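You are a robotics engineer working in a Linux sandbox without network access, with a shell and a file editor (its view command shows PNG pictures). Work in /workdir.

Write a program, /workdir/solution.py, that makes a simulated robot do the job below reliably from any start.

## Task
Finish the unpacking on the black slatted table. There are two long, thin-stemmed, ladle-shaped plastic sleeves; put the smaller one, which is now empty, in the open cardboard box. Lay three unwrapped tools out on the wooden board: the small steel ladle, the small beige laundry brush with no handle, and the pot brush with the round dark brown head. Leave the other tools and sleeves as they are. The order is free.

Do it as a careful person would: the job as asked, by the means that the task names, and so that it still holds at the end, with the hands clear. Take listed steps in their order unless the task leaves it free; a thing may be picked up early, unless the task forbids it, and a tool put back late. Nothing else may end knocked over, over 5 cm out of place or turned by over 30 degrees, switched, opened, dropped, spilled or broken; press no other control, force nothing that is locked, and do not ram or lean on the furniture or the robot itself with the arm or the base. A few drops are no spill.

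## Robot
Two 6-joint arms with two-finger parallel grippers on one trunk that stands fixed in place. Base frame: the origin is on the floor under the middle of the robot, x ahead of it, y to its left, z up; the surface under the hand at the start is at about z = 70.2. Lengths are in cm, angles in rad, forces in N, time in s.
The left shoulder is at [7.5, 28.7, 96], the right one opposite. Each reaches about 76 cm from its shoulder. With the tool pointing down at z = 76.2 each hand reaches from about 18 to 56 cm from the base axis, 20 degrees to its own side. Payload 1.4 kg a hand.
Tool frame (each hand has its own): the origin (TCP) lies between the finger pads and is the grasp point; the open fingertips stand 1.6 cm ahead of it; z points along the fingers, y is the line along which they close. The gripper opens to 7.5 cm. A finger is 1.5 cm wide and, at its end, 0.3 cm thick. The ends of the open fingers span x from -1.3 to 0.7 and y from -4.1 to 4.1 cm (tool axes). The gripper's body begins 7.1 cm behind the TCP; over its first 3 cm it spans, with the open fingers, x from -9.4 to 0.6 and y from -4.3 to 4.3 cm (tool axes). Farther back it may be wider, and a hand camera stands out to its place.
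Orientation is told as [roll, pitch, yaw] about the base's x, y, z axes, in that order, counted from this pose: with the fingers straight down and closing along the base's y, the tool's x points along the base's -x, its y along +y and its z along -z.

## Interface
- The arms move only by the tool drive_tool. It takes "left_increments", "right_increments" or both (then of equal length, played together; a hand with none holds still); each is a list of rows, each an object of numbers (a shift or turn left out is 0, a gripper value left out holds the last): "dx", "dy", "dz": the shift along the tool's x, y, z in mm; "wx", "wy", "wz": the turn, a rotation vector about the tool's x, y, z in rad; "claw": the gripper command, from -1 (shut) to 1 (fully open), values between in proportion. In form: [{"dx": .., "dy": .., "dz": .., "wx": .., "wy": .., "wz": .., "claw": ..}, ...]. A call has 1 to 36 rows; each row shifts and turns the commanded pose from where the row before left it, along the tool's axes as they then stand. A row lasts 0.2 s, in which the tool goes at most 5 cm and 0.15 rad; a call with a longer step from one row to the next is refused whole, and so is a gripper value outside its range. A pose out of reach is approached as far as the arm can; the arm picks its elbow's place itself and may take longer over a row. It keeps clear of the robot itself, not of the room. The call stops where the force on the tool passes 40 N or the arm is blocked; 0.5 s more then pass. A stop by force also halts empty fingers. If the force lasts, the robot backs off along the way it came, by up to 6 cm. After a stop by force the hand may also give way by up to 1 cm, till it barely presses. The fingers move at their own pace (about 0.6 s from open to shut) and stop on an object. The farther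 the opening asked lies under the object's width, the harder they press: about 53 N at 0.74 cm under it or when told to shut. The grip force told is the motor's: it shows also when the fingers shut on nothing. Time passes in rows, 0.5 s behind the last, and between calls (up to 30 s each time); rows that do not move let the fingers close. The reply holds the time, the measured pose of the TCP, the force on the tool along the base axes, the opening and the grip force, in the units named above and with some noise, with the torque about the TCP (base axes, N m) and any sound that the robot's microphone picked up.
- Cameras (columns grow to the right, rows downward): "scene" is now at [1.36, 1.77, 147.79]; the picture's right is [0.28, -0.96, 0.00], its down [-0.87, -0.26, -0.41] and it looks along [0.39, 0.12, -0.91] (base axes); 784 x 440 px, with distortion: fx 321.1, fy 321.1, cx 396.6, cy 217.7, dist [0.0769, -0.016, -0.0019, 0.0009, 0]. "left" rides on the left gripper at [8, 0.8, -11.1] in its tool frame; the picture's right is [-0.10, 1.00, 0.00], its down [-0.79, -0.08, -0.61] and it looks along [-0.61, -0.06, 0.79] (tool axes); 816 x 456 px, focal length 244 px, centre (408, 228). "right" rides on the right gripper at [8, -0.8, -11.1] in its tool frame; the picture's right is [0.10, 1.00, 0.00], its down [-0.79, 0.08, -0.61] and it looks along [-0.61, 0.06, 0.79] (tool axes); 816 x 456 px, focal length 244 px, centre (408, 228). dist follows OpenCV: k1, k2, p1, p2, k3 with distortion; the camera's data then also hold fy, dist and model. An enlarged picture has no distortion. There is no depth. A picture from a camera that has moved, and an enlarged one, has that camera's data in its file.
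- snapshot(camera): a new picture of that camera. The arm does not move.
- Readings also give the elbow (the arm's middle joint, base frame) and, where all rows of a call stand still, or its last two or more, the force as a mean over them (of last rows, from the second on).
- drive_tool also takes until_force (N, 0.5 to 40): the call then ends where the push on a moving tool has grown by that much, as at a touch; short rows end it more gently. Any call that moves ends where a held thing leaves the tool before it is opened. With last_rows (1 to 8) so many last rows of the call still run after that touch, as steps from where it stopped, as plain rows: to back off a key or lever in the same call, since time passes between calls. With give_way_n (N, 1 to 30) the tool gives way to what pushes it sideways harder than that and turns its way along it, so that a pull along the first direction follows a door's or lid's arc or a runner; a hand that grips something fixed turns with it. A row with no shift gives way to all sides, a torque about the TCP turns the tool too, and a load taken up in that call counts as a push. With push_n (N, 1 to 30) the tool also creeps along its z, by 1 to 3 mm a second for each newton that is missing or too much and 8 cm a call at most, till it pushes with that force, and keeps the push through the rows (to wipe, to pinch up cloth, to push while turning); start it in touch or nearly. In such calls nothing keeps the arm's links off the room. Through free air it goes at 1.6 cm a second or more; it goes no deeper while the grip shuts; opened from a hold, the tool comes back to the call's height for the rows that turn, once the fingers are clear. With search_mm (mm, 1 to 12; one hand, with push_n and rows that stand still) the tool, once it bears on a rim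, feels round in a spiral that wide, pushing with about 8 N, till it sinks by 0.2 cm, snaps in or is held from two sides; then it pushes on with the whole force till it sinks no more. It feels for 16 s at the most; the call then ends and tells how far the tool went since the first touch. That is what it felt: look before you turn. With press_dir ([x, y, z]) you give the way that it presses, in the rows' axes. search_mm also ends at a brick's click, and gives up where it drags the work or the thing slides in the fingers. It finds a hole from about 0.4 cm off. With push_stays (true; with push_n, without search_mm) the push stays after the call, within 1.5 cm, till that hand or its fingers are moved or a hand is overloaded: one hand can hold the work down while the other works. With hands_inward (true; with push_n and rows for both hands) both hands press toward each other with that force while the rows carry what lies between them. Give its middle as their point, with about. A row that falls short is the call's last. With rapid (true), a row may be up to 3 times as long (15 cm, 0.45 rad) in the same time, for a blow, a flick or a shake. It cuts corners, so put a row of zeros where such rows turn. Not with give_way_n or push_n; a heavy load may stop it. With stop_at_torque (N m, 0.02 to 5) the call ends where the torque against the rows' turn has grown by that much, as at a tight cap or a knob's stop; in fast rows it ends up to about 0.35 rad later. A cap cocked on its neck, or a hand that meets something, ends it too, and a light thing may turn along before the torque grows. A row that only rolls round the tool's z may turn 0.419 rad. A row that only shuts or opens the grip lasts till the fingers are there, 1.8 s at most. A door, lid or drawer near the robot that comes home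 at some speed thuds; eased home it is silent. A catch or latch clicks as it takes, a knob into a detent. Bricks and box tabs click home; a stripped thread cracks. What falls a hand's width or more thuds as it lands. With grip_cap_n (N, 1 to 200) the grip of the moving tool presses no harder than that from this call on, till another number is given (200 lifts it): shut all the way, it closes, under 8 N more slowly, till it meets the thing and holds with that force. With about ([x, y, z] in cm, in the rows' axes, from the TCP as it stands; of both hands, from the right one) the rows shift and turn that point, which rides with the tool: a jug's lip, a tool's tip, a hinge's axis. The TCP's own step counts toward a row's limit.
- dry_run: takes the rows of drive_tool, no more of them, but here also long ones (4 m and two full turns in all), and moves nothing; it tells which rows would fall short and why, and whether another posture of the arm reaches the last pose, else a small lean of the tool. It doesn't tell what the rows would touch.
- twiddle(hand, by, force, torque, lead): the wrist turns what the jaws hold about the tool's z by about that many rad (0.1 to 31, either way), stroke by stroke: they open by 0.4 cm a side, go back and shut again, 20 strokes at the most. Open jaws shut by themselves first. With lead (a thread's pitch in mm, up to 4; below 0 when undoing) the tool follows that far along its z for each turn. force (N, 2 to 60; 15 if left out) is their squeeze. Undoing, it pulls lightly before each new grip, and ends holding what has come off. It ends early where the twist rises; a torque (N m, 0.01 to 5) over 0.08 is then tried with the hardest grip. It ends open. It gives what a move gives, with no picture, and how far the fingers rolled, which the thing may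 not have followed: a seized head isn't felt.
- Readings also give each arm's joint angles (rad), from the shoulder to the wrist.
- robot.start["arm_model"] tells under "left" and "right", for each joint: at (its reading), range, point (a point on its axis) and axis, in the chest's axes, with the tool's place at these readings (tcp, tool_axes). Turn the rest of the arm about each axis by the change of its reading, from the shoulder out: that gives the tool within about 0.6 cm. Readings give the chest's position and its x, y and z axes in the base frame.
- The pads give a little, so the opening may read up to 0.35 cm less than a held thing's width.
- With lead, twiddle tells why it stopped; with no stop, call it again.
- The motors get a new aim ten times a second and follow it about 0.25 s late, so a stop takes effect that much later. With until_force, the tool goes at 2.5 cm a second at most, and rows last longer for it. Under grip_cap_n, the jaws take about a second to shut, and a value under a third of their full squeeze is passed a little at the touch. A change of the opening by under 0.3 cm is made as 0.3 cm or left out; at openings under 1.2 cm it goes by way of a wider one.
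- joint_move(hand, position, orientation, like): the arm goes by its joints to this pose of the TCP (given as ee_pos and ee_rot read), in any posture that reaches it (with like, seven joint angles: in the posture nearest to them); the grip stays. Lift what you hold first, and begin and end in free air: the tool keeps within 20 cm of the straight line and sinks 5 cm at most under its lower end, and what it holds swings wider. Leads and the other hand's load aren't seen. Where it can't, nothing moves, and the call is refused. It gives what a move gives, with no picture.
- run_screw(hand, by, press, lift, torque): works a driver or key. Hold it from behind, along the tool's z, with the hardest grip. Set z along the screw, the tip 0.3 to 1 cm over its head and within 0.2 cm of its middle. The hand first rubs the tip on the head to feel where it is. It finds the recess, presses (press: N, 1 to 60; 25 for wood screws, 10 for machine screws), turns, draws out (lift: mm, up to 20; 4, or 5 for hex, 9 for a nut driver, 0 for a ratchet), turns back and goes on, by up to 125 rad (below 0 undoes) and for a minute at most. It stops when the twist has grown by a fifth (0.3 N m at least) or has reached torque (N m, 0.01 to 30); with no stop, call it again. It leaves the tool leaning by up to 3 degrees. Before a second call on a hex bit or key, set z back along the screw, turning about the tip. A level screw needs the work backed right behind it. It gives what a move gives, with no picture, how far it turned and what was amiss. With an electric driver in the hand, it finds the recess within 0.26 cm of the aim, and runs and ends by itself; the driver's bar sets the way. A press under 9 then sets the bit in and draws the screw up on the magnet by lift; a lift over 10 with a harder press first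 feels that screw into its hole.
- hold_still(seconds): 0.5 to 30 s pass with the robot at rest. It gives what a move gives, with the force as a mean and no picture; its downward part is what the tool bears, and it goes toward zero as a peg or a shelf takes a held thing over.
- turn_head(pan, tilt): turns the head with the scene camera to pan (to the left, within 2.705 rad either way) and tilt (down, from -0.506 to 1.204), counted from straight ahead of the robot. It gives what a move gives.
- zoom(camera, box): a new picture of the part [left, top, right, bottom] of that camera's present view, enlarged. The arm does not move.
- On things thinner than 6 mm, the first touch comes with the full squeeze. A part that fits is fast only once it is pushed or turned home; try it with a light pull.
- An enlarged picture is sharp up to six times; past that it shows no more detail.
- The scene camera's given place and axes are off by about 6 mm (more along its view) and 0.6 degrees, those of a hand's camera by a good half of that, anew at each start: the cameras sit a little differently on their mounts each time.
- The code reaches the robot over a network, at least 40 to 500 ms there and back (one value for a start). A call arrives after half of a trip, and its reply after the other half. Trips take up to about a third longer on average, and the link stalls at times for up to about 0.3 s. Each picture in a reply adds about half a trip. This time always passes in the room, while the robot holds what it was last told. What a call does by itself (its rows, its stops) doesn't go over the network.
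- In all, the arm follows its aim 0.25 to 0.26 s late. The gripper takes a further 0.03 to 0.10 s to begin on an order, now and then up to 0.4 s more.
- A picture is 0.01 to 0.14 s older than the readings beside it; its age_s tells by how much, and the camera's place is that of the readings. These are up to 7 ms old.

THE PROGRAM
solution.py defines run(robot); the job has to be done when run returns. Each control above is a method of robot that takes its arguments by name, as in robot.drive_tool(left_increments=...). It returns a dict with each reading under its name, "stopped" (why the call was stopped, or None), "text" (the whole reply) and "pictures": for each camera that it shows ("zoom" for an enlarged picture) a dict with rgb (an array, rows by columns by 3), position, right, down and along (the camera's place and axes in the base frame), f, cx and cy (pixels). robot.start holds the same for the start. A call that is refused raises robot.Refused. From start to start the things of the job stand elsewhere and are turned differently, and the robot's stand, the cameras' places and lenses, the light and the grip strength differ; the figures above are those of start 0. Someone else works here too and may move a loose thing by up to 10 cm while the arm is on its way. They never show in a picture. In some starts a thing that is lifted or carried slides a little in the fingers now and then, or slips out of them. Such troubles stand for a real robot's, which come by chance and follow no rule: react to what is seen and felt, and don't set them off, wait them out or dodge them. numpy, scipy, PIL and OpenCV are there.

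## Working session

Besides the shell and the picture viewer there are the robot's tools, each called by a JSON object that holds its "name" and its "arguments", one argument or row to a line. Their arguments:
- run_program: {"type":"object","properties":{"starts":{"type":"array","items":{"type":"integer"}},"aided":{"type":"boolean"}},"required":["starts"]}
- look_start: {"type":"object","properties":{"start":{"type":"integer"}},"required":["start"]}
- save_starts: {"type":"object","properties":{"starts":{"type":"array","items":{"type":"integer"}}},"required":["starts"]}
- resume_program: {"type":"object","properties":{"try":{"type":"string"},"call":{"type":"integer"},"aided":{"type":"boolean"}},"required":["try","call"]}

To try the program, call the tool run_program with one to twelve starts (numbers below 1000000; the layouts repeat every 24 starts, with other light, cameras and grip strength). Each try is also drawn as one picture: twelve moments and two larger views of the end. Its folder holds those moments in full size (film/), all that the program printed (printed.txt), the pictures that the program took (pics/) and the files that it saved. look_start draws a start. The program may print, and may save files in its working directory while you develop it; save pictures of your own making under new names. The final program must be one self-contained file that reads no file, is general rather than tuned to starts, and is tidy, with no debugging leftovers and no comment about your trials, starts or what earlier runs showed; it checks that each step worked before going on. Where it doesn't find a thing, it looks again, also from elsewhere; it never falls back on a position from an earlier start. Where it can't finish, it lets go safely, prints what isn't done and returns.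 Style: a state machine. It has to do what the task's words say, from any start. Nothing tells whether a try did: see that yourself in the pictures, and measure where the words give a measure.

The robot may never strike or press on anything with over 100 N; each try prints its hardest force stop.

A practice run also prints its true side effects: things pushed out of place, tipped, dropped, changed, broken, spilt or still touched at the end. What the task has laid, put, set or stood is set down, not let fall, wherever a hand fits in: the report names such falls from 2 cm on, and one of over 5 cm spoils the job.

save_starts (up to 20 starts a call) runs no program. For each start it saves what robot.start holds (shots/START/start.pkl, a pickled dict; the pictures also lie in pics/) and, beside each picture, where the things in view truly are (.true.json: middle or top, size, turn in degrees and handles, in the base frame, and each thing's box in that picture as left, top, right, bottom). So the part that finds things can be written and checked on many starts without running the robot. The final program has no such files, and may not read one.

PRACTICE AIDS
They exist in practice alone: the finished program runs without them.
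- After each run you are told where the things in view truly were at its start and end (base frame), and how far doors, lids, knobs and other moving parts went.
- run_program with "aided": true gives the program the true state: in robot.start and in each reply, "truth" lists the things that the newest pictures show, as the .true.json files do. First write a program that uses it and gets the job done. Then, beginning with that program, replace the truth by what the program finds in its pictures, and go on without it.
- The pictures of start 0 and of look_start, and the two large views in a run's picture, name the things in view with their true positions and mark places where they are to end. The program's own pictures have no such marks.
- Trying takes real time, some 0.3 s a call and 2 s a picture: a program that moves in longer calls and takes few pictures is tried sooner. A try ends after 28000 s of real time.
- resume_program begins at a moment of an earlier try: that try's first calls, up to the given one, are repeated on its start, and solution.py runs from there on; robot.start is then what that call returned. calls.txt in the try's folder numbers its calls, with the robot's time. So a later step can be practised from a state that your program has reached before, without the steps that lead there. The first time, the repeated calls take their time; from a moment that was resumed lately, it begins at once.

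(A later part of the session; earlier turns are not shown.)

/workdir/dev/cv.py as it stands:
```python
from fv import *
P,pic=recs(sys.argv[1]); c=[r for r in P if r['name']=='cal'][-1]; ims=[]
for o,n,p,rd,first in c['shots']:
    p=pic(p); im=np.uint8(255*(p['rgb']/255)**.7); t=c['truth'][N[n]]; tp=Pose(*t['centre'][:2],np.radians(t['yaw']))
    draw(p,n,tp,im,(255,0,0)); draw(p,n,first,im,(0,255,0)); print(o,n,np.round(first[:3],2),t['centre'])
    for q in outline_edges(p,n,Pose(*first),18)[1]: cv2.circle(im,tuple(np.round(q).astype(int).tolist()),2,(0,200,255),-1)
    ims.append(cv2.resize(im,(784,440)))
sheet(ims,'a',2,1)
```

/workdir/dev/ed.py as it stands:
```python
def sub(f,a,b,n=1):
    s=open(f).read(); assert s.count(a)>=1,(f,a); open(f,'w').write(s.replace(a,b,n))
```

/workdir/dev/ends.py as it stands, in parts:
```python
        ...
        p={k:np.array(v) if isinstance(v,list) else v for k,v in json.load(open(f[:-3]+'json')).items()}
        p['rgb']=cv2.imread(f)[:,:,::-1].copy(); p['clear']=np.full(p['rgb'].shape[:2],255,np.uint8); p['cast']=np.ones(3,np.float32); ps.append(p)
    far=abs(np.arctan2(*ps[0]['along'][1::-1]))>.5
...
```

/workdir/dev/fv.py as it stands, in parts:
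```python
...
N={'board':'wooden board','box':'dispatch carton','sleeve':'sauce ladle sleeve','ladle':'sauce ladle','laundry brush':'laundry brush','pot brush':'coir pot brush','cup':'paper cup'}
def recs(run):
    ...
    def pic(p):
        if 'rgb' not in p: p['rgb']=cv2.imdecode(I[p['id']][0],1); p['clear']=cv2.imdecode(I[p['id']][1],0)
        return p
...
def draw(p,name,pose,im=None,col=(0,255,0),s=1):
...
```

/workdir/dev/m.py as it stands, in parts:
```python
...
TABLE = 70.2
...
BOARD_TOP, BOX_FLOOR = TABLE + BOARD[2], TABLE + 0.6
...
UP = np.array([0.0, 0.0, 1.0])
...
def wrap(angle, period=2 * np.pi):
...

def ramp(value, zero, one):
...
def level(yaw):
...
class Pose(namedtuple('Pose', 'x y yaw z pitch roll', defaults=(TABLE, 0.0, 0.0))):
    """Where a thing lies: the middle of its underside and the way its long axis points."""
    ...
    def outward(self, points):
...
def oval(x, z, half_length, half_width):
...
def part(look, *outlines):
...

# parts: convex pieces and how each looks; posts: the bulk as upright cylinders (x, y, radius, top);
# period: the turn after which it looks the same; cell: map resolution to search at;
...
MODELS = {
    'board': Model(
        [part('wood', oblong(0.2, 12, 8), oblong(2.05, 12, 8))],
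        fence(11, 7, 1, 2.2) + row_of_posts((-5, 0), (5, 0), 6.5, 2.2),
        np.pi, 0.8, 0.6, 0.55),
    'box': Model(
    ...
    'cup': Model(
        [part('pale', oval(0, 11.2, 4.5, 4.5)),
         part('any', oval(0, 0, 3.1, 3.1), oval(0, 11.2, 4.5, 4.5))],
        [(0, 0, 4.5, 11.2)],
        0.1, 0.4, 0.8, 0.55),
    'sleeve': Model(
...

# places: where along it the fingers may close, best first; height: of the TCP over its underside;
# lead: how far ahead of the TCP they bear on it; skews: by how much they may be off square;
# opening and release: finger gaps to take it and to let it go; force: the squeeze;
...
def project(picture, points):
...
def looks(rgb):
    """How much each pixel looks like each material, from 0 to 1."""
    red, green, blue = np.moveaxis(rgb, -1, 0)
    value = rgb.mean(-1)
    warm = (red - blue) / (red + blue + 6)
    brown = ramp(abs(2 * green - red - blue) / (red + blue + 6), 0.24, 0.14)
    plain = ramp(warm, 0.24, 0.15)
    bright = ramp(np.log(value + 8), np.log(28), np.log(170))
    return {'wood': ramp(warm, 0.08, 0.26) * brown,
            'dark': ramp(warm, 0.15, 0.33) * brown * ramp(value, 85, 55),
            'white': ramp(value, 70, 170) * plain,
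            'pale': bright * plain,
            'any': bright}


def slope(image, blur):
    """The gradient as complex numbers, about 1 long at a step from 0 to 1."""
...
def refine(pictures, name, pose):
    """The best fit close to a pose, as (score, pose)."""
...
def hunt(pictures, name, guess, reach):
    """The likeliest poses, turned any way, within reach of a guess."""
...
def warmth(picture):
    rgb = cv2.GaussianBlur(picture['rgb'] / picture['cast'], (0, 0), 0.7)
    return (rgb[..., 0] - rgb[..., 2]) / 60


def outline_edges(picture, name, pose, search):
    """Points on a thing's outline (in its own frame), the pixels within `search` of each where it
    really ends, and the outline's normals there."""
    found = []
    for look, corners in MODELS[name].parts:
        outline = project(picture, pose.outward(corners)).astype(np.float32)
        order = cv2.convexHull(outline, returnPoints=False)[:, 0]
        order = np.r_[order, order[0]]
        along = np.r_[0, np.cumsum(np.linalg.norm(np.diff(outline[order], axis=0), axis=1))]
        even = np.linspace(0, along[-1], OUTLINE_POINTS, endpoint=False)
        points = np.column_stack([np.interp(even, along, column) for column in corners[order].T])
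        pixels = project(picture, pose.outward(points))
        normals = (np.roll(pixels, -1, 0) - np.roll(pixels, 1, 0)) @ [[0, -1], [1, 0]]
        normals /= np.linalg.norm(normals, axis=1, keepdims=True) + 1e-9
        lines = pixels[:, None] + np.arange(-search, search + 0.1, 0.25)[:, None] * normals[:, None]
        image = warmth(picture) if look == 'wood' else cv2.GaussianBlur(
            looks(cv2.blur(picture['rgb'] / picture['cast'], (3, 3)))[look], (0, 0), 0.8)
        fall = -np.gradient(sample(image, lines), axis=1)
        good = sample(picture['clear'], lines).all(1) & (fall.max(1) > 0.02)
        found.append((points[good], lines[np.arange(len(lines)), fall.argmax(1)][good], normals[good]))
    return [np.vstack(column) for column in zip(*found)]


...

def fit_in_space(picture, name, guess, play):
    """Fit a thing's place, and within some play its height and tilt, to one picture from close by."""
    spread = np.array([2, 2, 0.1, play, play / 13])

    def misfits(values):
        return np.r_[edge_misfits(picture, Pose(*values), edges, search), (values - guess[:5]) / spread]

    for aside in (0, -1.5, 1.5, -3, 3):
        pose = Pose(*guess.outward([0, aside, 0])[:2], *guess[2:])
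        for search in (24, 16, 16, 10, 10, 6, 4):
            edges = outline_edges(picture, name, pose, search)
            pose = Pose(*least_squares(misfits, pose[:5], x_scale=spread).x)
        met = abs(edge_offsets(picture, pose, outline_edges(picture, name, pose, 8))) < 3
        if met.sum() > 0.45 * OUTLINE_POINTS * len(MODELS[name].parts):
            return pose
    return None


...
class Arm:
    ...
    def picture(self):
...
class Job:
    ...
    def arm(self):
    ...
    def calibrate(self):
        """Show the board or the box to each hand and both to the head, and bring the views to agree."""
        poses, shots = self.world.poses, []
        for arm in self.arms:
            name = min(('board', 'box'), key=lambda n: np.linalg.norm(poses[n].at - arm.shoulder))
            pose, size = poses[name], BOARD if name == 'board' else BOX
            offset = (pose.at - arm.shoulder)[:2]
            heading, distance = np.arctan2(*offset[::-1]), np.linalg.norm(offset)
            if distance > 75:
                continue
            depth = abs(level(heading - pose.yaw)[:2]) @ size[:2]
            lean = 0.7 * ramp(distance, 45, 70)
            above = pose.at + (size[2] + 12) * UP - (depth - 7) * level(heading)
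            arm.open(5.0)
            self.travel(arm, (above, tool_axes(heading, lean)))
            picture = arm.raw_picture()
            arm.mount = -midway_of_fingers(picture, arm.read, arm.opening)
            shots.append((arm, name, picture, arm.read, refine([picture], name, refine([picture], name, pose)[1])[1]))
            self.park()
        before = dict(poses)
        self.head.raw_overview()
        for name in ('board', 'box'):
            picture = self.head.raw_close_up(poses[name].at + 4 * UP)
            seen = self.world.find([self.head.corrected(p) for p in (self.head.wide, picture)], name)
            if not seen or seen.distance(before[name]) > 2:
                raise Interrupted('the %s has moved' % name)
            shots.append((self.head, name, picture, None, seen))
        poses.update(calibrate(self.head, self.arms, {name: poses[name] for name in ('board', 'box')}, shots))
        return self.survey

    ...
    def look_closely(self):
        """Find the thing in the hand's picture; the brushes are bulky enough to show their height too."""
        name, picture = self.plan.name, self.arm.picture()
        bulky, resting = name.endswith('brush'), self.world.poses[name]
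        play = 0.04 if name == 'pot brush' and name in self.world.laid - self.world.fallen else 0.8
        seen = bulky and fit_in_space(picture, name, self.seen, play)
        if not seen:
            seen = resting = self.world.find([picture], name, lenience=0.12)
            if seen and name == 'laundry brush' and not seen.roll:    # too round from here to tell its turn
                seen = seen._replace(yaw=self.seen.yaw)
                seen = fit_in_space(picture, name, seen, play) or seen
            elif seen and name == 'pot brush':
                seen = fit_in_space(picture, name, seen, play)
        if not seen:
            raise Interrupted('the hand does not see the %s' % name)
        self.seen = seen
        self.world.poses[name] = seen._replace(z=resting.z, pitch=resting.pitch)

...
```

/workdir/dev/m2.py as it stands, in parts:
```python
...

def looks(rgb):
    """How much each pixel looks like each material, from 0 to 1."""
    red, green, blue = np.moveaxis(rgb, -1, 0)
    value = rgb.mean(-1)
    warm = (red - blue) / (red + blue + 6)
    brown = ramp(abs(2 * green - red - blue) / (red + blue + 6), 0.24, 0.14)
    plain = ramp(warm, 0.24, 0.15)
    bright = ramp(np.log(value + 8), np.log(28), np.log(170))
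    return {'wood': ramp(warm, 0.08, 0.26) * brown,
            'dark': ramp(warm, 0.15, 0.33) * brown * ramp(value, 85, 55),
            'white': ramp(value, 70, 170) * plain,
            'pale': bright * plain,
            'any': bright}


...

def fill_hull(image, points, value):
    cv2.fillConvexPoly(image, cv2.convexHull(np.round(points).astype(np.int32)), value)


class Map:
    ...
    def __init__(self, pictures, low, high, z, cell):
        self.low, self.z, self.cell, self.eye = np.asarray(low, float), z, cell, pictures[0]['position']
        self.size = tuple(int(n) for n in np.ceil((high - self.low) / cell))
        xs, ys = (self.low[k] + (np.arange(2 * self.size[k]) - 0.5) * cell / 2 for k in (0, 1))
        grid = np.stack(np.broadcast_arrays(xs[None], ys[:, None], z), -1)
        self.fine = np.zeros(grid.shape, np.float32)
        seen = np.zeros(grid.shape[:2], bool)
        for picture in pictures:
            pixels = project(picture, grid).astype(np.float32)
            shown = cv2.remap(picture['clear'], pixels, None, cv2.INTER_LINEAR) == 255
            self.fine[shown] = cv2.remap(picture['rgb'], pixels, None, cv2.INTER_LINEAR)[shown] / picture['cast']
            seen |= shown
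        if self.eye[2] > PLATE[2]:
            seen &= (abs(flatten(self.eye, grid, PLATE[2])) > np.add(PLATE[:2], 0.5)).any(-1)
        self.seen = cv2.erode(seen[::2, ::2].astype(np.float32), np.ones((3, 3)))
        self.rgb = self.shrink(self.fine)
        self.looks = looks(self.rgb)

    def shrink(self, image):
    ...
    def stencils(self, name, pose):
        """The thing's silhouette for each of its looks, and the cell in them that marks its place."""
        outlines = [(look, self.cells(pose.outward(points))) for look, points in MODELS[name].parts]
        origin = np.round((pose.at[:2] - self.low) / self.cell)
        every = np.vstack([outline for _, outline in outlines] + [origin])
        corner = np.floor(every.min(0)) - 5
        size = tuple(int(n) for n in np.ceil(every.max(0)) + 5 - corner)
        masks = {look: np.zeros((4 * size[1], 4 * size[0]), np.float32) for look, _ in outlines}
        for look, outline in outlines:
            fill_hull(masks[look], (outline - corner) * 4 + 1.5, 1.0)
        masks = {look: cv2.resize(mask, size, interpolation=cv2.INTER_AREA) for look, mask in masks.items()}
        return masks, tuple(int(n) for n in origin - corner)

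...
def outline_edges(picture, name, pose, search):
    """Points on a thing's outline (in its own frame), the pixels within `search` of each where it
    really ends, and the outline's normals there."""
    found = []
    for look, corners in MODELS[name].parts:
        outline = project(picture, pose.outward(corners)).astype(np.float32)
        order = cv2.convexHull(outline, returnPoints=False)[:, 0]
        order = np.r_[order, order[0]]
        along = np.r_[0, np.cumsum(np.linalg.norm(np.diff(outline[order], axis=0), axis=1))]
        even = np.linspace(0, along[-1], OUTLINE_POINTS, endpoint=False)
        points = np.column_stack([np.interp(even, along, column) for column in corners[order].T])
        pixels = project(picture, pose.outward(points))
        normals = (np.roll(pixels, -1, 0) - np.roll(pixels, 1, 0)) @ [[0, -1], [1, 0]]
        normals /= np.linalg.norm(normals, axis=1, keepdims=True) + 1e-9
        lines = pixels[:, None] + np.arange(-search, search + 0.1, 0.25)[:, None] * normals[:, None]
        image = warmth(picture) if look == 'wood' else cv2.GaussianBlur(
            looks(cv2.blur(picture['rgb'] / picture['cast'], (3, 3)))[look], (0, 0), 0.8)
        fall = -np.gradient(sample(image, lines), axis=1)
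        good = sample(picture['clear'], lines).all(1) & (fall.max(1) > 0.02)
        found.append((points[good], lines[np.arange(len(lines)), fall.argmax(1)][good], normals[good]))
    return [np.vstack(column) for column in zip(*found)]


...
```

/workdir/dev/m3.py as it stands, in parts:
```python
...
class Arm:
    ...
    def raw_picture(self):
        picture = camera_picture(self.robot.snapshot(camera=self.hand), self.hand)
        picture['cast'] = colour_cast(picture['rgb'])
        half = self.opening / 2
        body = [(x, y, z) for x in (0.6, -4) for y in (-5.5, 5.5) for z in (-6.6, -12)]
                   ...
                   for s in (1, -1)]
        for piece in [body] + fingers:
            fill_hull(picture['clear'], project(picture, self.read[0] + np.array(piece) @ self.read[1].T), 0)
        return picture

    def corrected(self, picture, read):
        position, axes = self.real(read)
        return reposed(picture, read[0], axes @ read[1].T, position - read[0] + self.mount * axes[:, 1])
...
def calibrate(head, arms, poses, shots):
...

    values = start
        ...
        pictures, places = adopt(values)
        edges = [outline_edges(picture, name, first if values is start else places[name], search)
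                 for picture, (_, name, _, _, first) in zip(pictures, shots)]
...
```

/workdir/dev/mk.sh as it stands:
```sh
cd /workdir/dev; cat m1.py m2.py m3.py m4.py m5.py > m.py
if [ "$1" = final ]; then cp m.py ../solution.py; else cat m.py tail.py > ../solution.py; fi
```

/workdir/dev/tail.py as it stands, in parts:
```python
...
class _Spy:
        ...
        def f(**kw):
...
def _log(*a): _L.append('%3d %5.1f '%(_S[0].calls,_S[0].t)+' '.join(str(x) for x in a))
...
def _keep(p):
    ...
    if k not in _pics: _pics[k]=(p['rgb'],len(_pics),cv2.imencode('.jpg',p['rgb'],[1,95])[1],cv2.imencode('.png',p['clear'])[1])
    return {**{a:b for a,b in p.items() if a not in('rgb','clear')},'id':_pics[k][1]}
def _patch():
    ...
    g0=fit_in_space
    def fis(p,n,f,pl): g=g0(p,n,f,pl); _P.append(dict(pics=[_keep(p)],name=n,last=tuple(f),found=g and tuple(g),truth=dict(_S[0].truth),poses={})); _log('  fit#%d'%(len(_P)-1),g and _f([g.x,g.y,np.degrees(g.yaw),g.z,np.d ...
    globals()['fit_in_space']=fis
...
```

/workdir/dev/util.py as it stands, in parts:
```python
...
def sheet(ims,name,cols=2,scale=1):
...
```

View /workdir/pics/a.png

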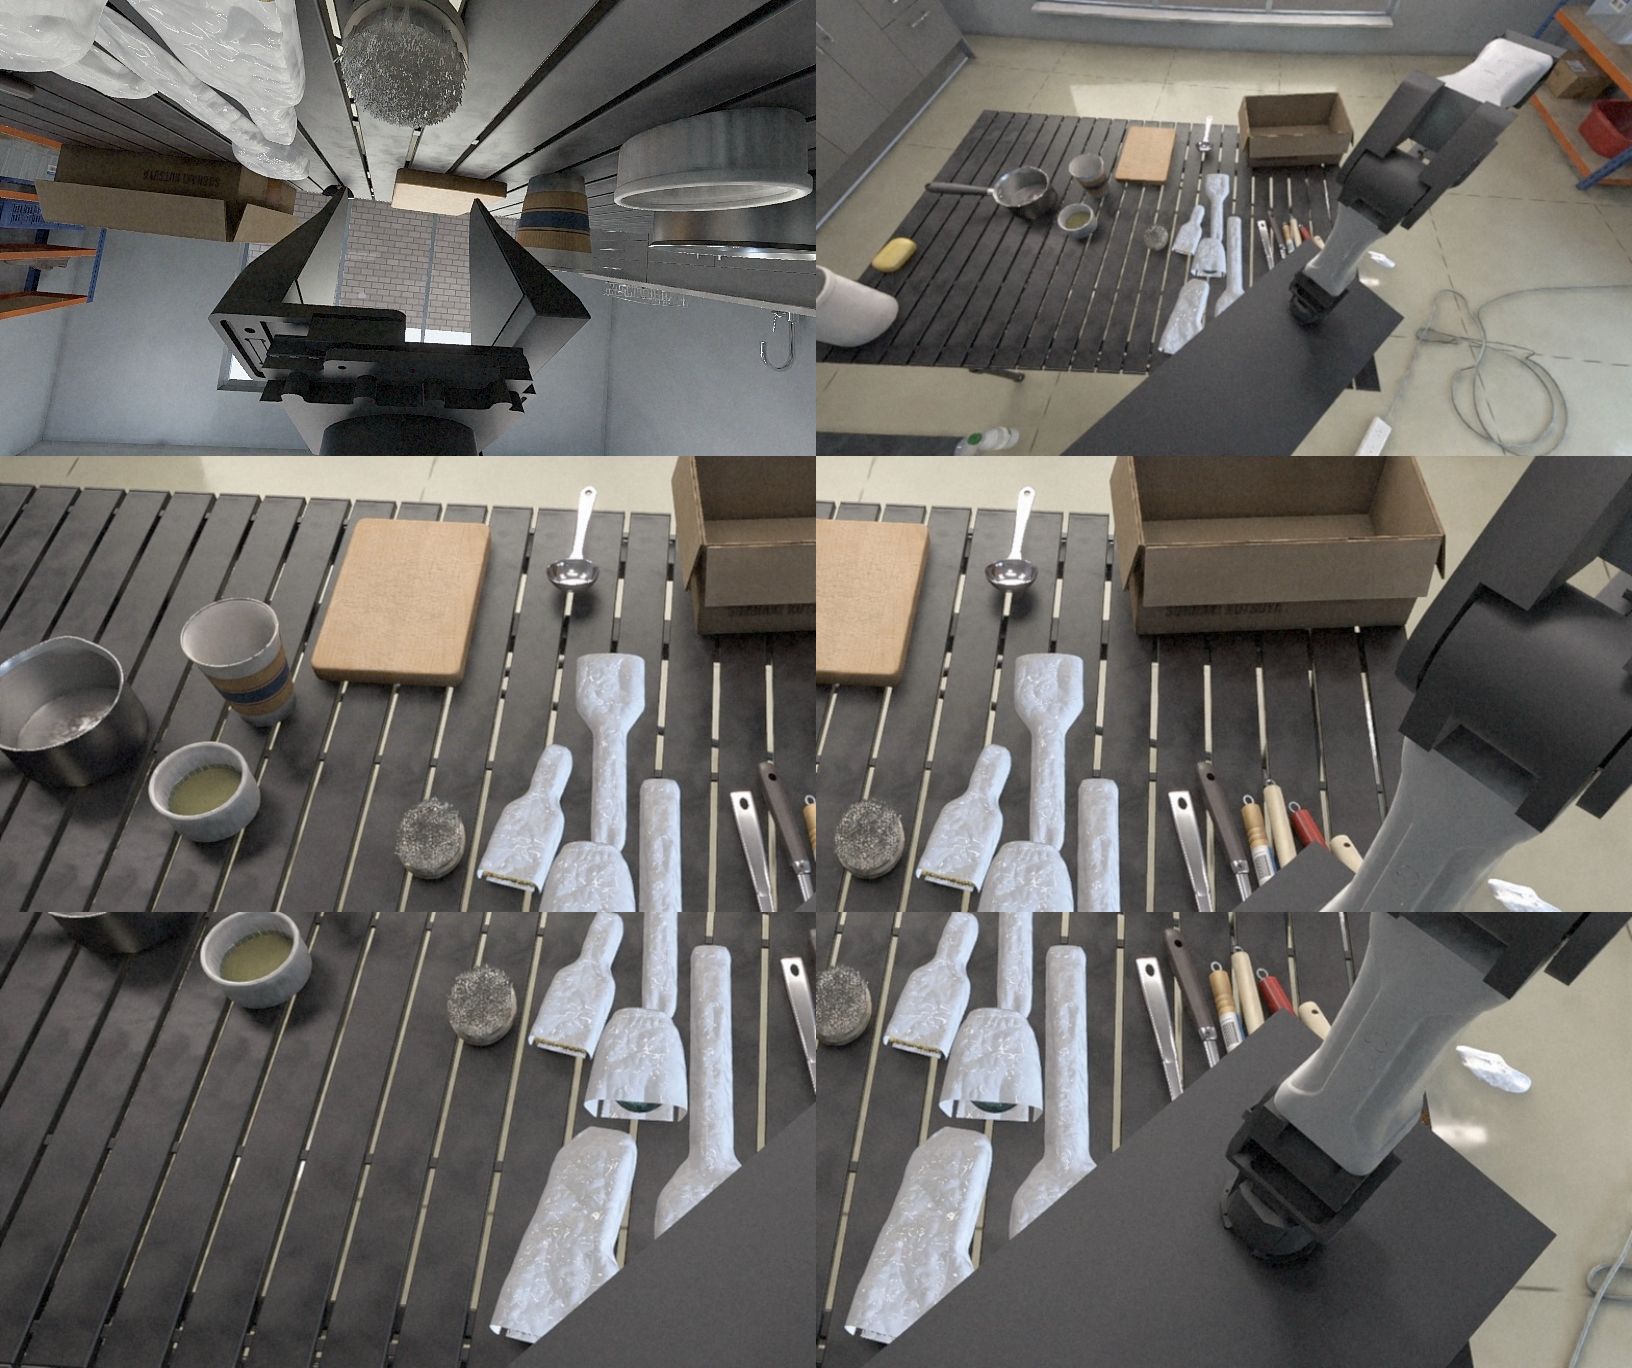

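```bash
cd /workdir/dev && cat > t26.py <<'E'
from fv import *
def speckle(rgb):
    v=np.sqrt(rgb.mean(-1).astype(np.float32)+8)
    g=slope(v,.7); s=2.2
    e=cv2.GaussianBlur(abs(g)**2,(0,0),s); q=g*g; c=np.hypot(cv2.GaussianBlur(q.real,(0,0),s),cv2.GaussianBlur(q.imag,(0,0),s))
    return np.sqrt(np.maximum(e-c,0))
ims=[]
for run in ('052_start1','053_start66','053_start67','053_start74'):
    P,pic=recs(run)
    hs=[r for r in P if r['name']=='laundry brush' and r['pics'][0]['position'][2]<135]
    hd=[r for r in P if r['name']=='laundry brush' and r['pics'][0]['position'][2]>135][0]
    c=Pose(*hd['found']); zs=sorted(hd['pics'][1:],key=lambda p:np.linalg.norm(project(p,c.at)-[392,220]))
    for p,cc in ((pic(hs[0]['pics'][0]),Pose(*hs[0]['last'])),(pic(zs[0]),c)):
        u,v=project(p,cc.at+UP); x0=int(np.clip(u-190,0,400)); y0=int(np.clip(v-140,0,160)); sl=np.s_[y0:y0+280,x0:x0+380]
        ims.append(np.uint8(255*(p['rgb']/255)**.7)[sl].copy()); f=speckle(p['rgb']/p['cast'])
        ims.append(cv2.applyColorMap(np.uint8(255*np.clip(f/1.0,0,1)),cv2.COLORMAP_TURBO)[:,:,::-1][sl].copy())
sheet(ims,'a',4)
E
python3 t26.py
```

```text
(no output)
```

View /workdir/pics/a.png

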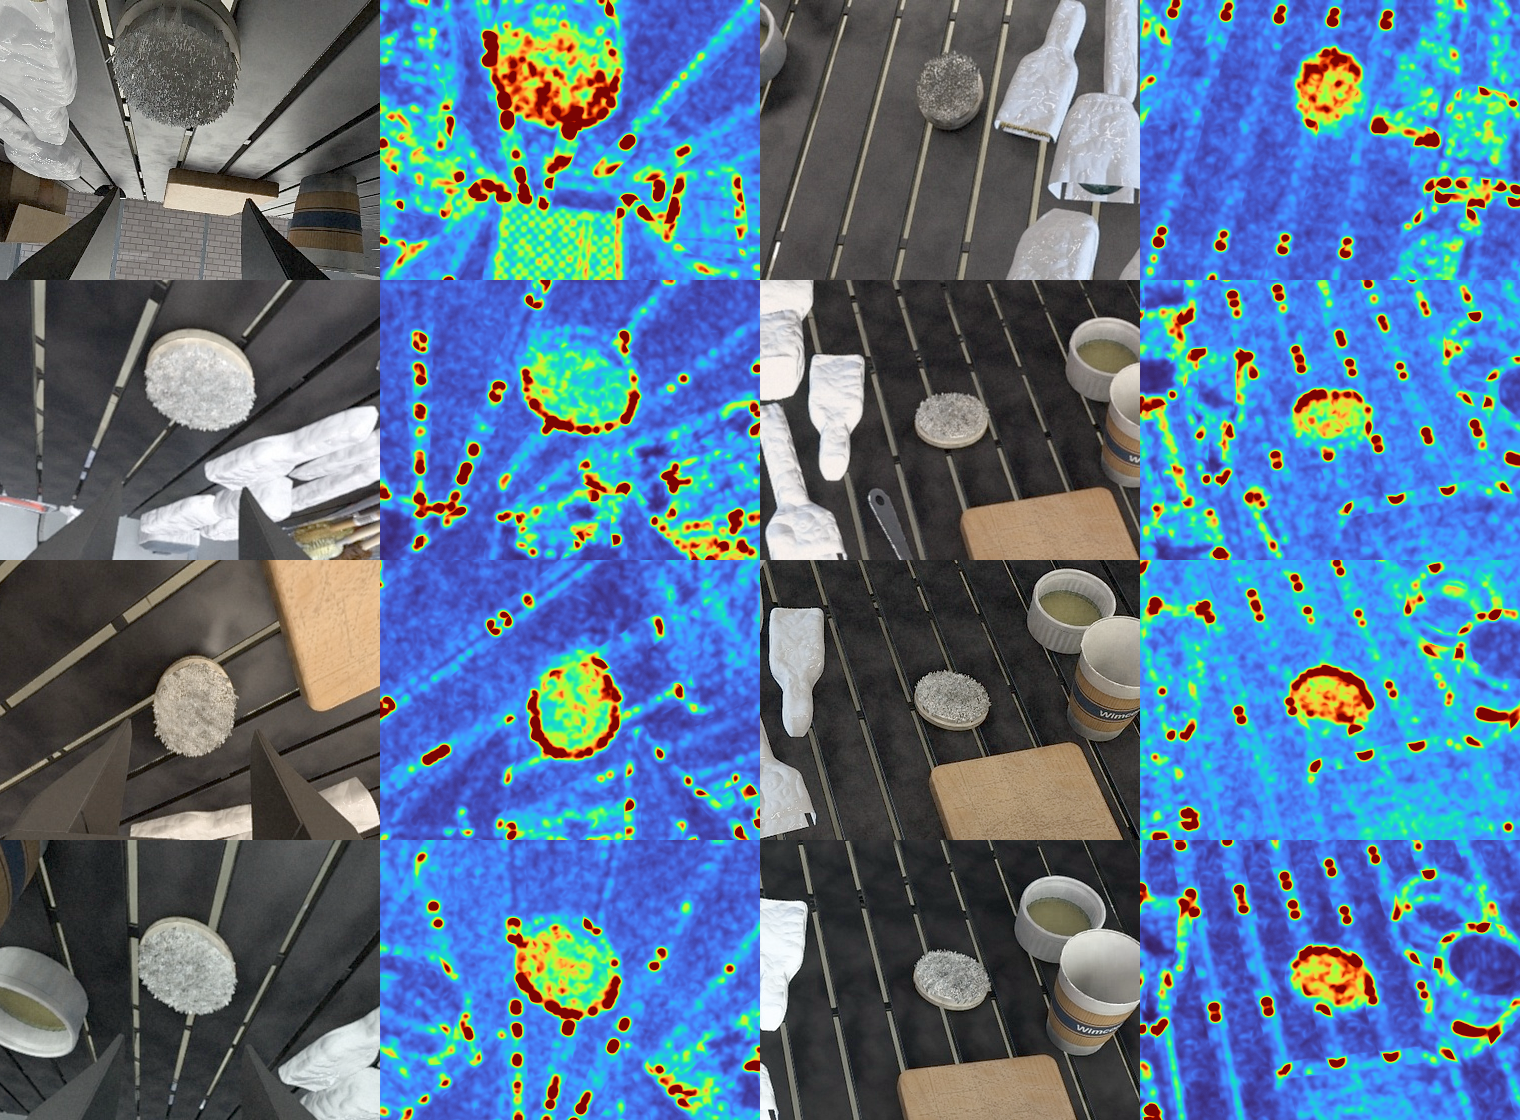

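```bash
cd /workdir/dev && ls -d ../runs/*start1 ../runs/*start25 ../runs/*start49 ../runs/*start73 | while read d; do echo $d $(ls $d | tr '\n' ' '); done; cat > e13.py <<'E'
from ed import sub
sub('m2.py','''    rgb = cv2.GaussianBlur(picture['rgb'] / picture['cast'], (0, 0), 0.7)
    return (rgb[..., 0] - rgb[..., 2]) / 60
''','''    red, _, blue = np.moveaxis(cv2.GaussianBlur(picture['rgb'] / picture['cast'], (0, 0), 0.7), -1, 0)
    return 3.7 * (red - blue) / (red + blue + 60)
''')
E
python3 e13.py; sh mk.sh; cat > t27.py <<'E'
# benchmark of head finds: true score and best false score
from fv import *
import m,os
def surveys(runs,which=0):
    for r in sorted(sum((glob.glob('../runs/%s'%a) for a in runs),[])):
        run=os.path.basename(r)
        try: P,pic=recs(run)
        except Exception: continue
        s=[q for q in P if q['name']=='cup' and len(q['pics'])==5]
        if s: q=s[which]; yield run,[pic(p) for p in q['pics']],q
def bench(name,tn,runs,which=0,show=False):
    out=[]
    for run,ps,q in surveys(runs,which):
        t=q['truth'].get(N[tn])
        if not t: continue
        mid=Pose(*52*level(np.arctan2(*ps[0]['along'][1::-1]))[:2],0)
        z=BOARD_TOP if which and tn!='cup' else TABLE
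        fits=[refine(ps,name,g._replace(z=z)) for g in hunt(ps,name,mid._replace(z=z),55)]
        tr=max([(s,p) for s,p in fits if np.hypot(p.x-t['centre'][0],p.y-t['centre'][1])<4.5],default=(0,None)); fa=max([(s,p) for s,p in fits if np.hypot(p.x-t['centre'][0],p.y-t['centre'][1])>=4.5],default=(0,None))
        out.append((tr[0],fa[0]))
        if show: print('  ',run,'%.2f'%tr[0],tr[1] and np.round([tr[1].x-t['centre'][0],tr[1].y-t['centre'][1],np.degrees(wrap(tr[1].yaw-np.radians(t.get('yaw',0)),MODELS[name].period))],1),'false %.2f'%fa[0],fa[1] and np.round(fa[1][:2]))
    out=np.array(out); print(name,'true',np.round(out[:,0],2),'\n    false',np.round(out[:,1],2),flush=True)
L1=['*start1','*start25','*start49','*start73']
if __name__=='__main__':
    for n in ('ladle','cup','laundry brush'):
        bench(n,n,L1,show=True); bench(n,n,['053*'])
E
time python3 t27.py
```

```text
../runs/002_start1 pics
../runs/009_start1 film film.png pics printed.txt solution.py
../runs/013_start1 calls.txt film film.png log.pkl pics printed.txt solution.py
../runs/041_start1 calls.txt film film.png finds.pkl log.txt pics printed.txt solution.py
../runs/042_start49 pics
../runs/049_start73 pics
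../runs/052_start1 calls.txt film film.png finds.pkl log.txt pics printed.txt solution.py
../runs/054_start25 pics
   052_start1 0.41 [ 2.2 -0.3  0.4] false 0.33 [ 63. -48.]
ladle true [0.41] 
    false [0.33]
ladle true [0.63 0.54 0.67 0.61 0.65 0.68 0.54 0.67 0.64 0.68 0.62 0.63] 
    false [0.45 0.36 0.47 0.51 0.43 0.51 0.32 0.44 0.35 0.49 0.4  0.4 ]Traceback (most recent call last):
  File "/workdir/dev/t27.py", line 26, in <module>
    bench(n,n,L1,show=True); bench(n,n,['053*'])
    ~~~~~^^^^^^^^^^^^^^^^^^
  File "/workdir/dev/t27.py", line 22, in bench
    out=np.array(out); print(name,'true',np.round(out[:,0],2),'\n    false',np.round(out[:,1],2),flush=True)
                                                  ~~~^^^^^
IndexError: too many indices for array: array is 1-dimensional, but 2 were indexed

real	1m38.239s
user	1m34.799s
sys	0m2.801s
```

```bash
cd /workdir/dev && cat > e14.py <<'E'
from ed import sub
sub('m2.py','''def fill_hull(image''','''def speckle(rgb):
    """How much fine grain, running no one way, there is about each pixel, from 0 to 1."""
    step = slope(np.sqrt(rgb.mean(-1) + 8), 0.7) ** 2
    real, imaginary, energy = (cv2.GaussianBlur(k, (0, 0), 2.2) for k in (step.real, step.imag, abs(step)))
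    grain = np.sqrt(np.maximum(energy - np.hypot(real, imaginary), 0))
    return ramp(grain / np.median(grain), 1.5, 3.2)


def fill_hull(image''')
sub('m2.py','''def looks(rgb):
    """How much each pixel looks like each material, from 0 to 1."""''','''def looks(rgb, grain):
    """How much each pixel looks like each material, from 0 to 1."""''')
sub('m2.py',"""            'pale': bright * plain,
""","""            'pale': bright * plain,
            'bristly': grain * plain,
""")
sub('m2.py','''        seen = np.zeros(grid.shape[:2], bool)
''','''        seen, grain = np.zeros(grid.shape[:2], bool), np.zeros(grid.shape[:2], np.float32)
''')
sub('m2.py','''            seen |= shown
''','''            grain[shown] = cv2.remap(picture['grain'], pixels, None, cv2.INTER_LINEAR)[shown]
            seen |= shown
''')
sub('m2.py','self.looks = looks(self.rgb)','self.looks = looks(self.rgb, self.shrink(grain))')
sub('m2.py',"looks(cv2.blur(picture['rgb'] / picture['cast'], (3, 3)))[look]","looks(cv2.blur(picture['rgb'] / picture['cast'], (3, 3)), picture['grain'])[look]")
sub('m3.py',"""    return picture


class Head""","""    picture['grain'] = speckle(picture['rgb'])
    return picture


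class Head""")
sub('tail.py',"not in('rgb','clear')","not in('rgb','clear','grain')")
sub('fv.py',"p['clear']=cv2.imdecode(I[p['id']][1],0)","p['clear']=cv2.imdecode(I[p['id']][1],0); p['grain']=speckle(p['rgb'])")
sub('ends.py',"p['cast']=np.ones(3,np.float32);","p['cast']=np.ones(3,np.float32); p['grain']=speckle(p['rgb']);")
sub('t27.py',"        if not t: continue","        if tn=='cup' and not t and abs(np.arctan2(*ps[0]['along'][1::-1]))>.5: t=dict(centre=[73.9,-17.4])\n        if not t: continue")
E
python3 e14.py; sh mk.sh; cat > t28.py <<'E'
from t27 import *
M=m.MODELS
M['bristles']=M['laundry brush']._replace(parts=[part('bristly',oval(0,1.1,3.9,3.1),oval(0,2.4,3.9,3.1))],fill=.8)
M['cup2']=M['cup']._replace(parts=[part('rings',oval(0,11.2,4.5,4.5)),part('wood',oval(0,2.5,3.4,3.4),oval(0,8,4.1,4.1))],fill=.3)
M['ladle2']=M['ladle']._replace(parts=[part('rings',oval(7.8,2.4,3.05,3.05),oval(7.8,1.2,2.5,2.5),oval(7.8,.2,1.2,1.2))]+M['ladle'].parts[1:])
for a in sys.argv[1:]:
    n,tn=a.split(':'); bench(n,tn,L1,show=True); bench(n,tn,['053*'],show=n.startswith('ladle'))
E
(python3 t28.py "bristles:laundry brush" "laundry brush:laundry brush" cup:cup cup2:cup > o1.txt 2>&1 &  python3 t28.py ladle2:ladle > o2.txt 2>&1; wait); cat o1.txt o2.txt
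```

```text
   052_start1 0.67 [  2.4  -0.  -20.6] false 0.62 [ 69. -54.]
bristles true [0.67] 
    false [0.62]
bristles true [0.62 0.65 0.63 0.54 0.49 0.47 0.38 0.64 0.5  0.53 0.58 0.43] 
    false [0.71 0.47 0.67 0.68 0.66 0.67 0.52 0.62 0.66 0.64 0.58 0.56]
   052_start1 0.63 [ 2.1  0.1 -9.6] false 0.51 [ 30. -18.]
laundry brush true [0.63] 
    false [0.51]
laundry brush true [0.84 0.88 0.86 0.87 0.88 0.9  0.9  0.88 0.87 0.9  0.88 0.82] 
    false [0.55 0.55 0.56 0.57 0.56 0.51 0.52 0.55 0.61 0.56 0.55 0.54]
   052_start1 0.00 None false 0.35 [ 45. -41.]
cup true [0.] 
    false [0.35]
cup true [0.62 0.6  0.65 0.67 0.56 0.61 0.64 0.7  0.6  0.69 0.63 0.62] 
    false [0.43 0.5  0.47 0.5  0.46 0.46 0.45 0.45 0.44 0.44 0.48 0.46]
   052_start1 0.26 [2.4 0.3 2.3] false 0.23 [62. -7.]
cup2 true [0.26] 
    false [0.23]
cup2 true [0.26 0.23 0.26 0.   0.26 0.23 0.   0.26 0.29 0.28 0.25 0.26] 
    false [0.19 0.2  0.19 0.19 0.16 0.22 0.21 0.21 0.2  0.21 0.12 0.13]
   052_start1 0.33 [ 2.3 -0.5  0.4] false 0.31 [ 25. -40.]
ladle2 true [0.33] 
    false [0.31]
   053_start65 0.63 [-0.6  0.3 -0.1] false 0.45 [ 46. -20.]
   053_start66 0.54 [ 0.7 -0.5 -0.5] false 0.36 [ 22. -20.]
   053_start67 0.68 [-0.4 -0.9  0. ] false 0.47 [ 39. -14.]
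   053_start68 0.61 [-0.1 -0.  -0.1] false 0.51 [45. -9.]
   053_start69 0.65 [-0.9  0.2 -1.1] false 0.43 [ 39. -20.]
   053_start70 0.68 [ 0.  -0.4 -1.1] false 0.52 [ 49. -16.]
   053_start71 0.54 [-0.3 -0.  -0.5] false 0.34 [68. 33.]
   053_start72 0.67 [-0.6  0.7  0. ] false 0.44 [ 44. -14.]
   053_start74 0.65 [-0.1  0.8 -0.5] false 0.35 [68. 12.]
   053_start75 0.69 [-0.4  0.3 -1.1] false 0.49 [ 39. -15.]
   053_start76 0.62 [-0.7  0.3 -1.1] false 0.39 [ 44. -10.]
   053_start77 0.63 [-0.2  0.2  0. ] false 0.40 [48. -9.]
ladle2 true [0.63 0.54 0.68 0.61 0.65 0.68 0.54 0.67 0.65 0.69 0.62 0.63] 
    false [0.45 0.36 0.47 0.51 0.43 0.52 0.34 0.44 0.35 0.49 0.39 0.4 ]
```

```bash
cd /workdir/dev && cat > e15.py <<'E'
from ed import sub
sub('m2.py','''        for look, outline in outlines:
            fill_hull(masks[look], (outline - corner) * 4 + 1.5, 1.0)
''','''        for (look, outline), other in product(outlines, masks):
            fill_hull(masks[other], (outline - corner) * 4 + 1.5, float(other == look))
''')
E
python3 e15.py; sh mk.sh; cat > t29.py <<'E'
from t27 import *
ims=[]
for run,ps,q in surveys(['052_start1','053_start65','053_start66','053_start72']):
    t=q['truth'].get('paper cup') or dict(centre=[76.3,-17.2]); c=Pose(*t['centre'][:2],0)
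    p=sorted(ps[1:],key=lambda p:np.linalg.norm(project(p,c.at+6*UP)-[392,220]))[0]
    u,v=project(p,c.at+6*UP); s=3; im=cv2.resize(np.uint8(255*(p['rgb']/255)**.7),None,fx=s,fy=s,interpolation=cv2.INTER_CUBIC)
    for z in (0,2.5,8,11.2):
        r=3.1+1.4*z/11.2; cv2.polylines(im,[np.round((project(p,c.outward(oval(0,z,r,r)))+.5)*s).astype(np.int32)],True,(0,255,0))
    x0=int(np.clip(u*s-200,0,784*s-400)); y0=int(np.clip(v*s-230,0,440*s-460)); ims.append(im[y0:y0+460,x0:x0+400].copy())
sheet(ims,'a',4)
E
python3 t29.py
```

```text
(no output)
```

View /workdir/pics/a.png

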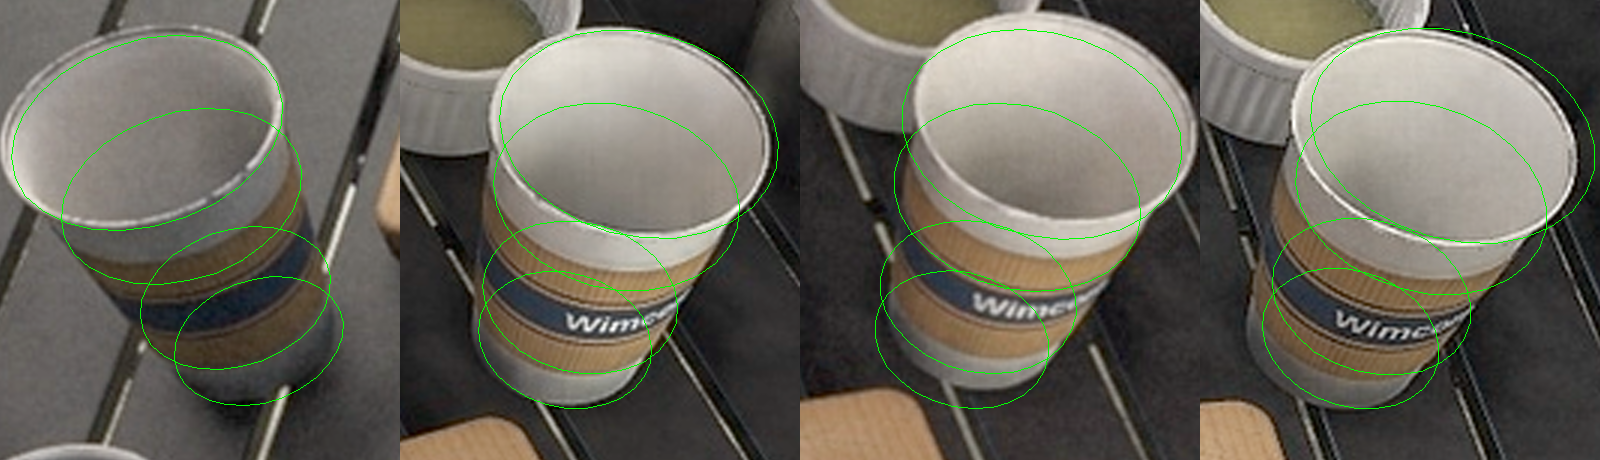

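```bash
cd /workdir/dev && cat > t28.py <<'E'
from t27 import *
M=m.MODELS
M['cup3']=M['cup']._replace(parts=[part('wood',oval(0,2.2,3.4,3.4),oval(0,9,4.2,4.2)),part('pale',oval(0,9,4.2,4.2),oval(0,11.2,4.6,4.6))],fill=.5)
M['cup4']=M['cup3']._replace(parts=M['cup3'].parts[:1]+[part('rings',oval(0,9,4.2,4.2),oval(0,11.2,4.6,4.6))],fill=.5)
for a in sys.argv[1:]:
    n,tn=a.split(':'); bench(n,tn,L1,show=True); bench(n,tn,['053*','050*'],show=False)
E
(python3 t28.py cup3:cup > o1.txt 2>&1 &  python3 t28.py cup4:cup > o2.txt 2>&1; wait); cat o1.txt o2.txt
```

```text
   052_start1 0.63 [ 2.7  0.2 -0.3] false 0.15 [ 66. -30.]
cup3 true [0.63] 
    false [0.15]
cup3 true [0.82 0.83 0.81 0.84 0.82 0.84 0.84 0.83 0.81 0.82 0.83 0.83 0.8  0.82 0.83 0.82 0.82 0.8  0.82 0.81 0.85 0.84 0.82 0.83] 
    false [0.39 0.4  0.3  0.35 0.39 0.34 0.36 0.36 0.35 0.37 0.36 0.21 0.21 0.36 0.34 0.33 0.36 0.38 0.37 0.37 0.35 0.37 0.38 0.35]
   052_start1 0.37 [ 2.8  0.2 -2.3] false 0.19 [ 50. -60.]
cup4 true [0.37] 
    false [0.19]
cup4 true [0.45 0.47 0.45 0.44 0.42 0.48 0.5  0.47 0.47 0.45 0.46 0.44 0.45 0.41 0.48 0.42 0.4  0.41 0.43 0.47 0.48 0.47 0.43 0.44] 
    false [0.14 0.16 0.14 0.13 0.12 0.16 0.15 0.16 0.11 0.16 0.18 0.14 0.16 0.11 0.17 0.15 0.12 0.14 0.15 0.16 0.13 0.12 0.14 0.15]
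```

```bash
cd /workdir/dev && cat > e16.py <<'E'
from ed import sub
sub('m1.py','''        [part('pale', oval(0, 11.2, 4.5, 4.5)),
         part('any', oval(0, 0, 3.1, 3.1), oval(0, 11.2, 4.5, 4.5))],
        [(0, 0, 4.5, 11.2)],
        0.1, 0.4, 0.8, 0.55),''','''        [part('wood', oval(0, 2.2, 3.4, 3.4), oval(0, 9, 4.2, 4.2)),
         part('pale', oval(0, 9, 4.2, 4.2), oval(0, 11.2, 4.6, 4.6))],
        [(0, 0, 4.5, 11.2)],
        0.1, 0.4, 0.5, 0.47),''')
sub('m1.py','# parts: convex pieces and how each looks; posts','# parts: convex pieces, hindmost first, and how each looks; posts')
sub('m1.py','''
# places: where along''','''BRISTLES = [part('bristly', oval(0, 1.2, 3.9, 3.1), oval(0, 2.4, 3.9, 3.1))]    # the laundry brush against the light

# places: where along''')
sub('m2.py',"""            'bristly': grain * plain,
            'any': bright}""","""            'bristly': grain * plain}""")
sub('m2.py',"""    bright = ramp(np.log(value + 8), np.log(28), np.log(170))
""","")
sub('m2.py',"'pale': bright * plain,","'pale': ramp(np.log(value + 8), np.log(28), np.log(170)) * plain,")
sub('m2.py','def outline_edges(picture, name, pose, search):','def outline_edges(picture, parts, pose, search):')
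sub('m2.py','    for look, corners in MODELS[name].parts:\n        outline = project','    for look, corners in parts:\n        outline = project')
sub('m2.py','def fit_in_space(picture, name, guess, play):','def fit_in_space(picture, parts, guess, play):')
sub('m2.py','edges = outline_edges(picture, name, pose, search)','edges = outline_edges(picture, parts, pose, search)')
sub('m2.py','outline_edges(picture, name, pose, 8)','outline_edges(picture, parts, pose, 8)')
sub('m2.py','OUTLINE_POINTS * len(MODELS[name].parts)','OUTLINE_POINTS * len(parts)')
sub('m3.py','outline_edges(picture, name, first if','outline_edges(picture, MODELS[name].parts, first if')
sub('m5.py','''        seen = bulky and fit_in_space(picture, name, self.seen, play)
''','''        parts = MODELS[name].parts
        seen = bulky and fit_in_space(picture, parts, self.seen, play)
        if not seen and name == 'laundry brush':
            seen = fit_in_space(picture, BRISTLES, self.seen, play)
''')
sub('m5.py','fit_in_space(picture, name, seen, play)','fit_in_space(picture, parts, seen, play)',2)
sub('m5.py',"""name = min(('board', 'box'), key=lambda n: np.linalg.norm(poses[n].at - arm.shoulder))""",
"""to_board, to_box = (np.linalg.norm(poses[name].at - arm.shoulder) for name in ('board', 'box'))
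            name = 'board' if to_board < to_box + 12 else 'box'""")
sub('tail.py',"def fis(p,n,f,pl): g=g0(p,n,f,pl);","def fis(p,pa,f,pl): g=g0(p,pa,f,pl); n='pot brush' if len(pa)==2 else 'laundry brush';")
sub('tail.py',"_log('  fit#%d'%(len(_P)-1),","_log('  fit#%d'%(len(_P)-1),'bristles' if pa is BRISTLES else '',")
sub('cv.py','outline_edges(p,n,','outline_edges(p,MODELS[n].parts,')
E
python3 e16.py; sh mk.sh; cat > t30.py <<'E'
from fv import *
import m,os
def run(parts,runs,verbose):
  out=[]; fails=0
  for r in sorted(sum((glob.glob('../runs/%s'%a) for a in runs),[])):
    run=os.path.basename(r); P,pic=recs(run)
    for i,q in enumerate(P):
        if q['name']=='laundry brush' and q['pics'][0]['position'][2]<135 and q.get('poses')=={}:
            p=pic(q['pics'][0]); g=Pose(*q['last']); f=fit_in_space(p,parts,g,.8); h=level(np.arctan2(*p['along'][1::-1]))
            if verbose: print(run,i,f and np.round(f[:5],2),q['found'] and np.round(q['found'][:5],2),q['truth']['laundry brush']['centre'])
            if f and q['found']: d=f.at-Pose(*q['found']).at; out.append([d@h,d@np.cross(UP,h),d[2],np.degrees(wrap(f.yaw-q['found'][2],np.pi))])
            elif not f: fails+=1
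  if out: out=np.array(out); print(len(out),'fails',fails,'median',np.round(np.median(out,0),2),'std',np.round(out.std(0),2))
run(BRISTLES,['052*'],True)
for z0,z1,a,b in eval(sys.argv[1]):
    print(z0,z1,a,b); run([part('bristly',oval(0,z0,a,b),oval(0,z1,a,b))],['053*'],False)
E
time python3 t30.py "[(1.2,2.4,3.9,3.1),(1.8,2.4,4,3.2),(2.0,2.5,4.2,3.4)]"
```

```text
052_start1 14 None None [47.9, -20.4, 71.4]
052_start1 23 None None [47.9, -20.4, 71.4]
052_start1 32 None None [47.9, -20.4, 71.4]
052_start1 41 None None [47.9, -20.4, 71.4]
052_start1 50 None None [47.9, -20.4, 71.4]
052_start1 59 None None [47.9, -20.4, 71.4]
052_start1 68 None None [47.9, -20.4, 71.4]
052_start1 77 None None [47.9, -20.4, 71.4]
1.2 2.4 3.9 3.1
38 fails 2 median [-0.87  0.01  0.95 -0.61] std [0.41 0.1  0.32 2.96]
1.8 2.4 4 3.2
38 fails 2 median [-0.85  0.    0.83 -0.69] std [0.36 0.15 0.27 2.3 ]
2.0 2.5 4.2 3.4
38 fails 2 median [-0.32  0.    0.26 -0.8 ] std [0.29 0.11 0.16 2.19]
real	0m54.311s
user	0m48.964s
sys	0m5.142s
```

```bash
cd /workdir/dev && sed -i "s/oval(0, 1.2, 3.9, 3.1), oval(0, 2.4, 3.9, 3.1))\]/oval(0, 2, 4.3, 3.5), oval(0, 2.5, 4.3, 3.5))]/" m1.py && sh mk.sh && cat > t31.py <<'E'
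from fv import *
P,pic=recs('052_start1'); ims=[]
for i in (14,32,59):
    q=P[i]; p=pic(q['pics'][0]); im=np.uint8(255*(p['rgb']/255)**.7)
    for g in (Pose(*q['last']),Pose(48.4,-20.3,2.4),Pose(47,-19.6,2.5)):
        f=fit_in_space(p,BRISTLES,g,.8); print(i,f and np.round(f[:5],2))
        if f: draw(p,'laundry brush',f,im)
    cs,_=cv2.findContours(255-p['clear'],0,2); cv2.drawContours(im,cs,-1,(0,200,255),1)
    ims.append(im[:240,208:608].copy()); ims.append(np.uint8(255*np.dstack([looks(cv2.blur(p['rgb']/p['cast'],(3,3)),p['grain'])['bristly']]*3))[:240,208:608].copy())
sheet(ims,'a',4)
E
python3 t31.py
```

```text
14 None
14 [ 48.1  -19.74   2.41  68.83   0.06]
14 [ 47.48 -19.42   2.54  69.28   0.09]
32 None
32 [ 48.09 -19.68   2.44  68.85   0.07]
32 [ 47.53 -19.47   2.54  69.26   0.09]
59 None
59 [ 48.02 -19.67   2.38  68.9    0.06]
59 [ 47.65 -19.51   2.56  68.99   0.02]
```

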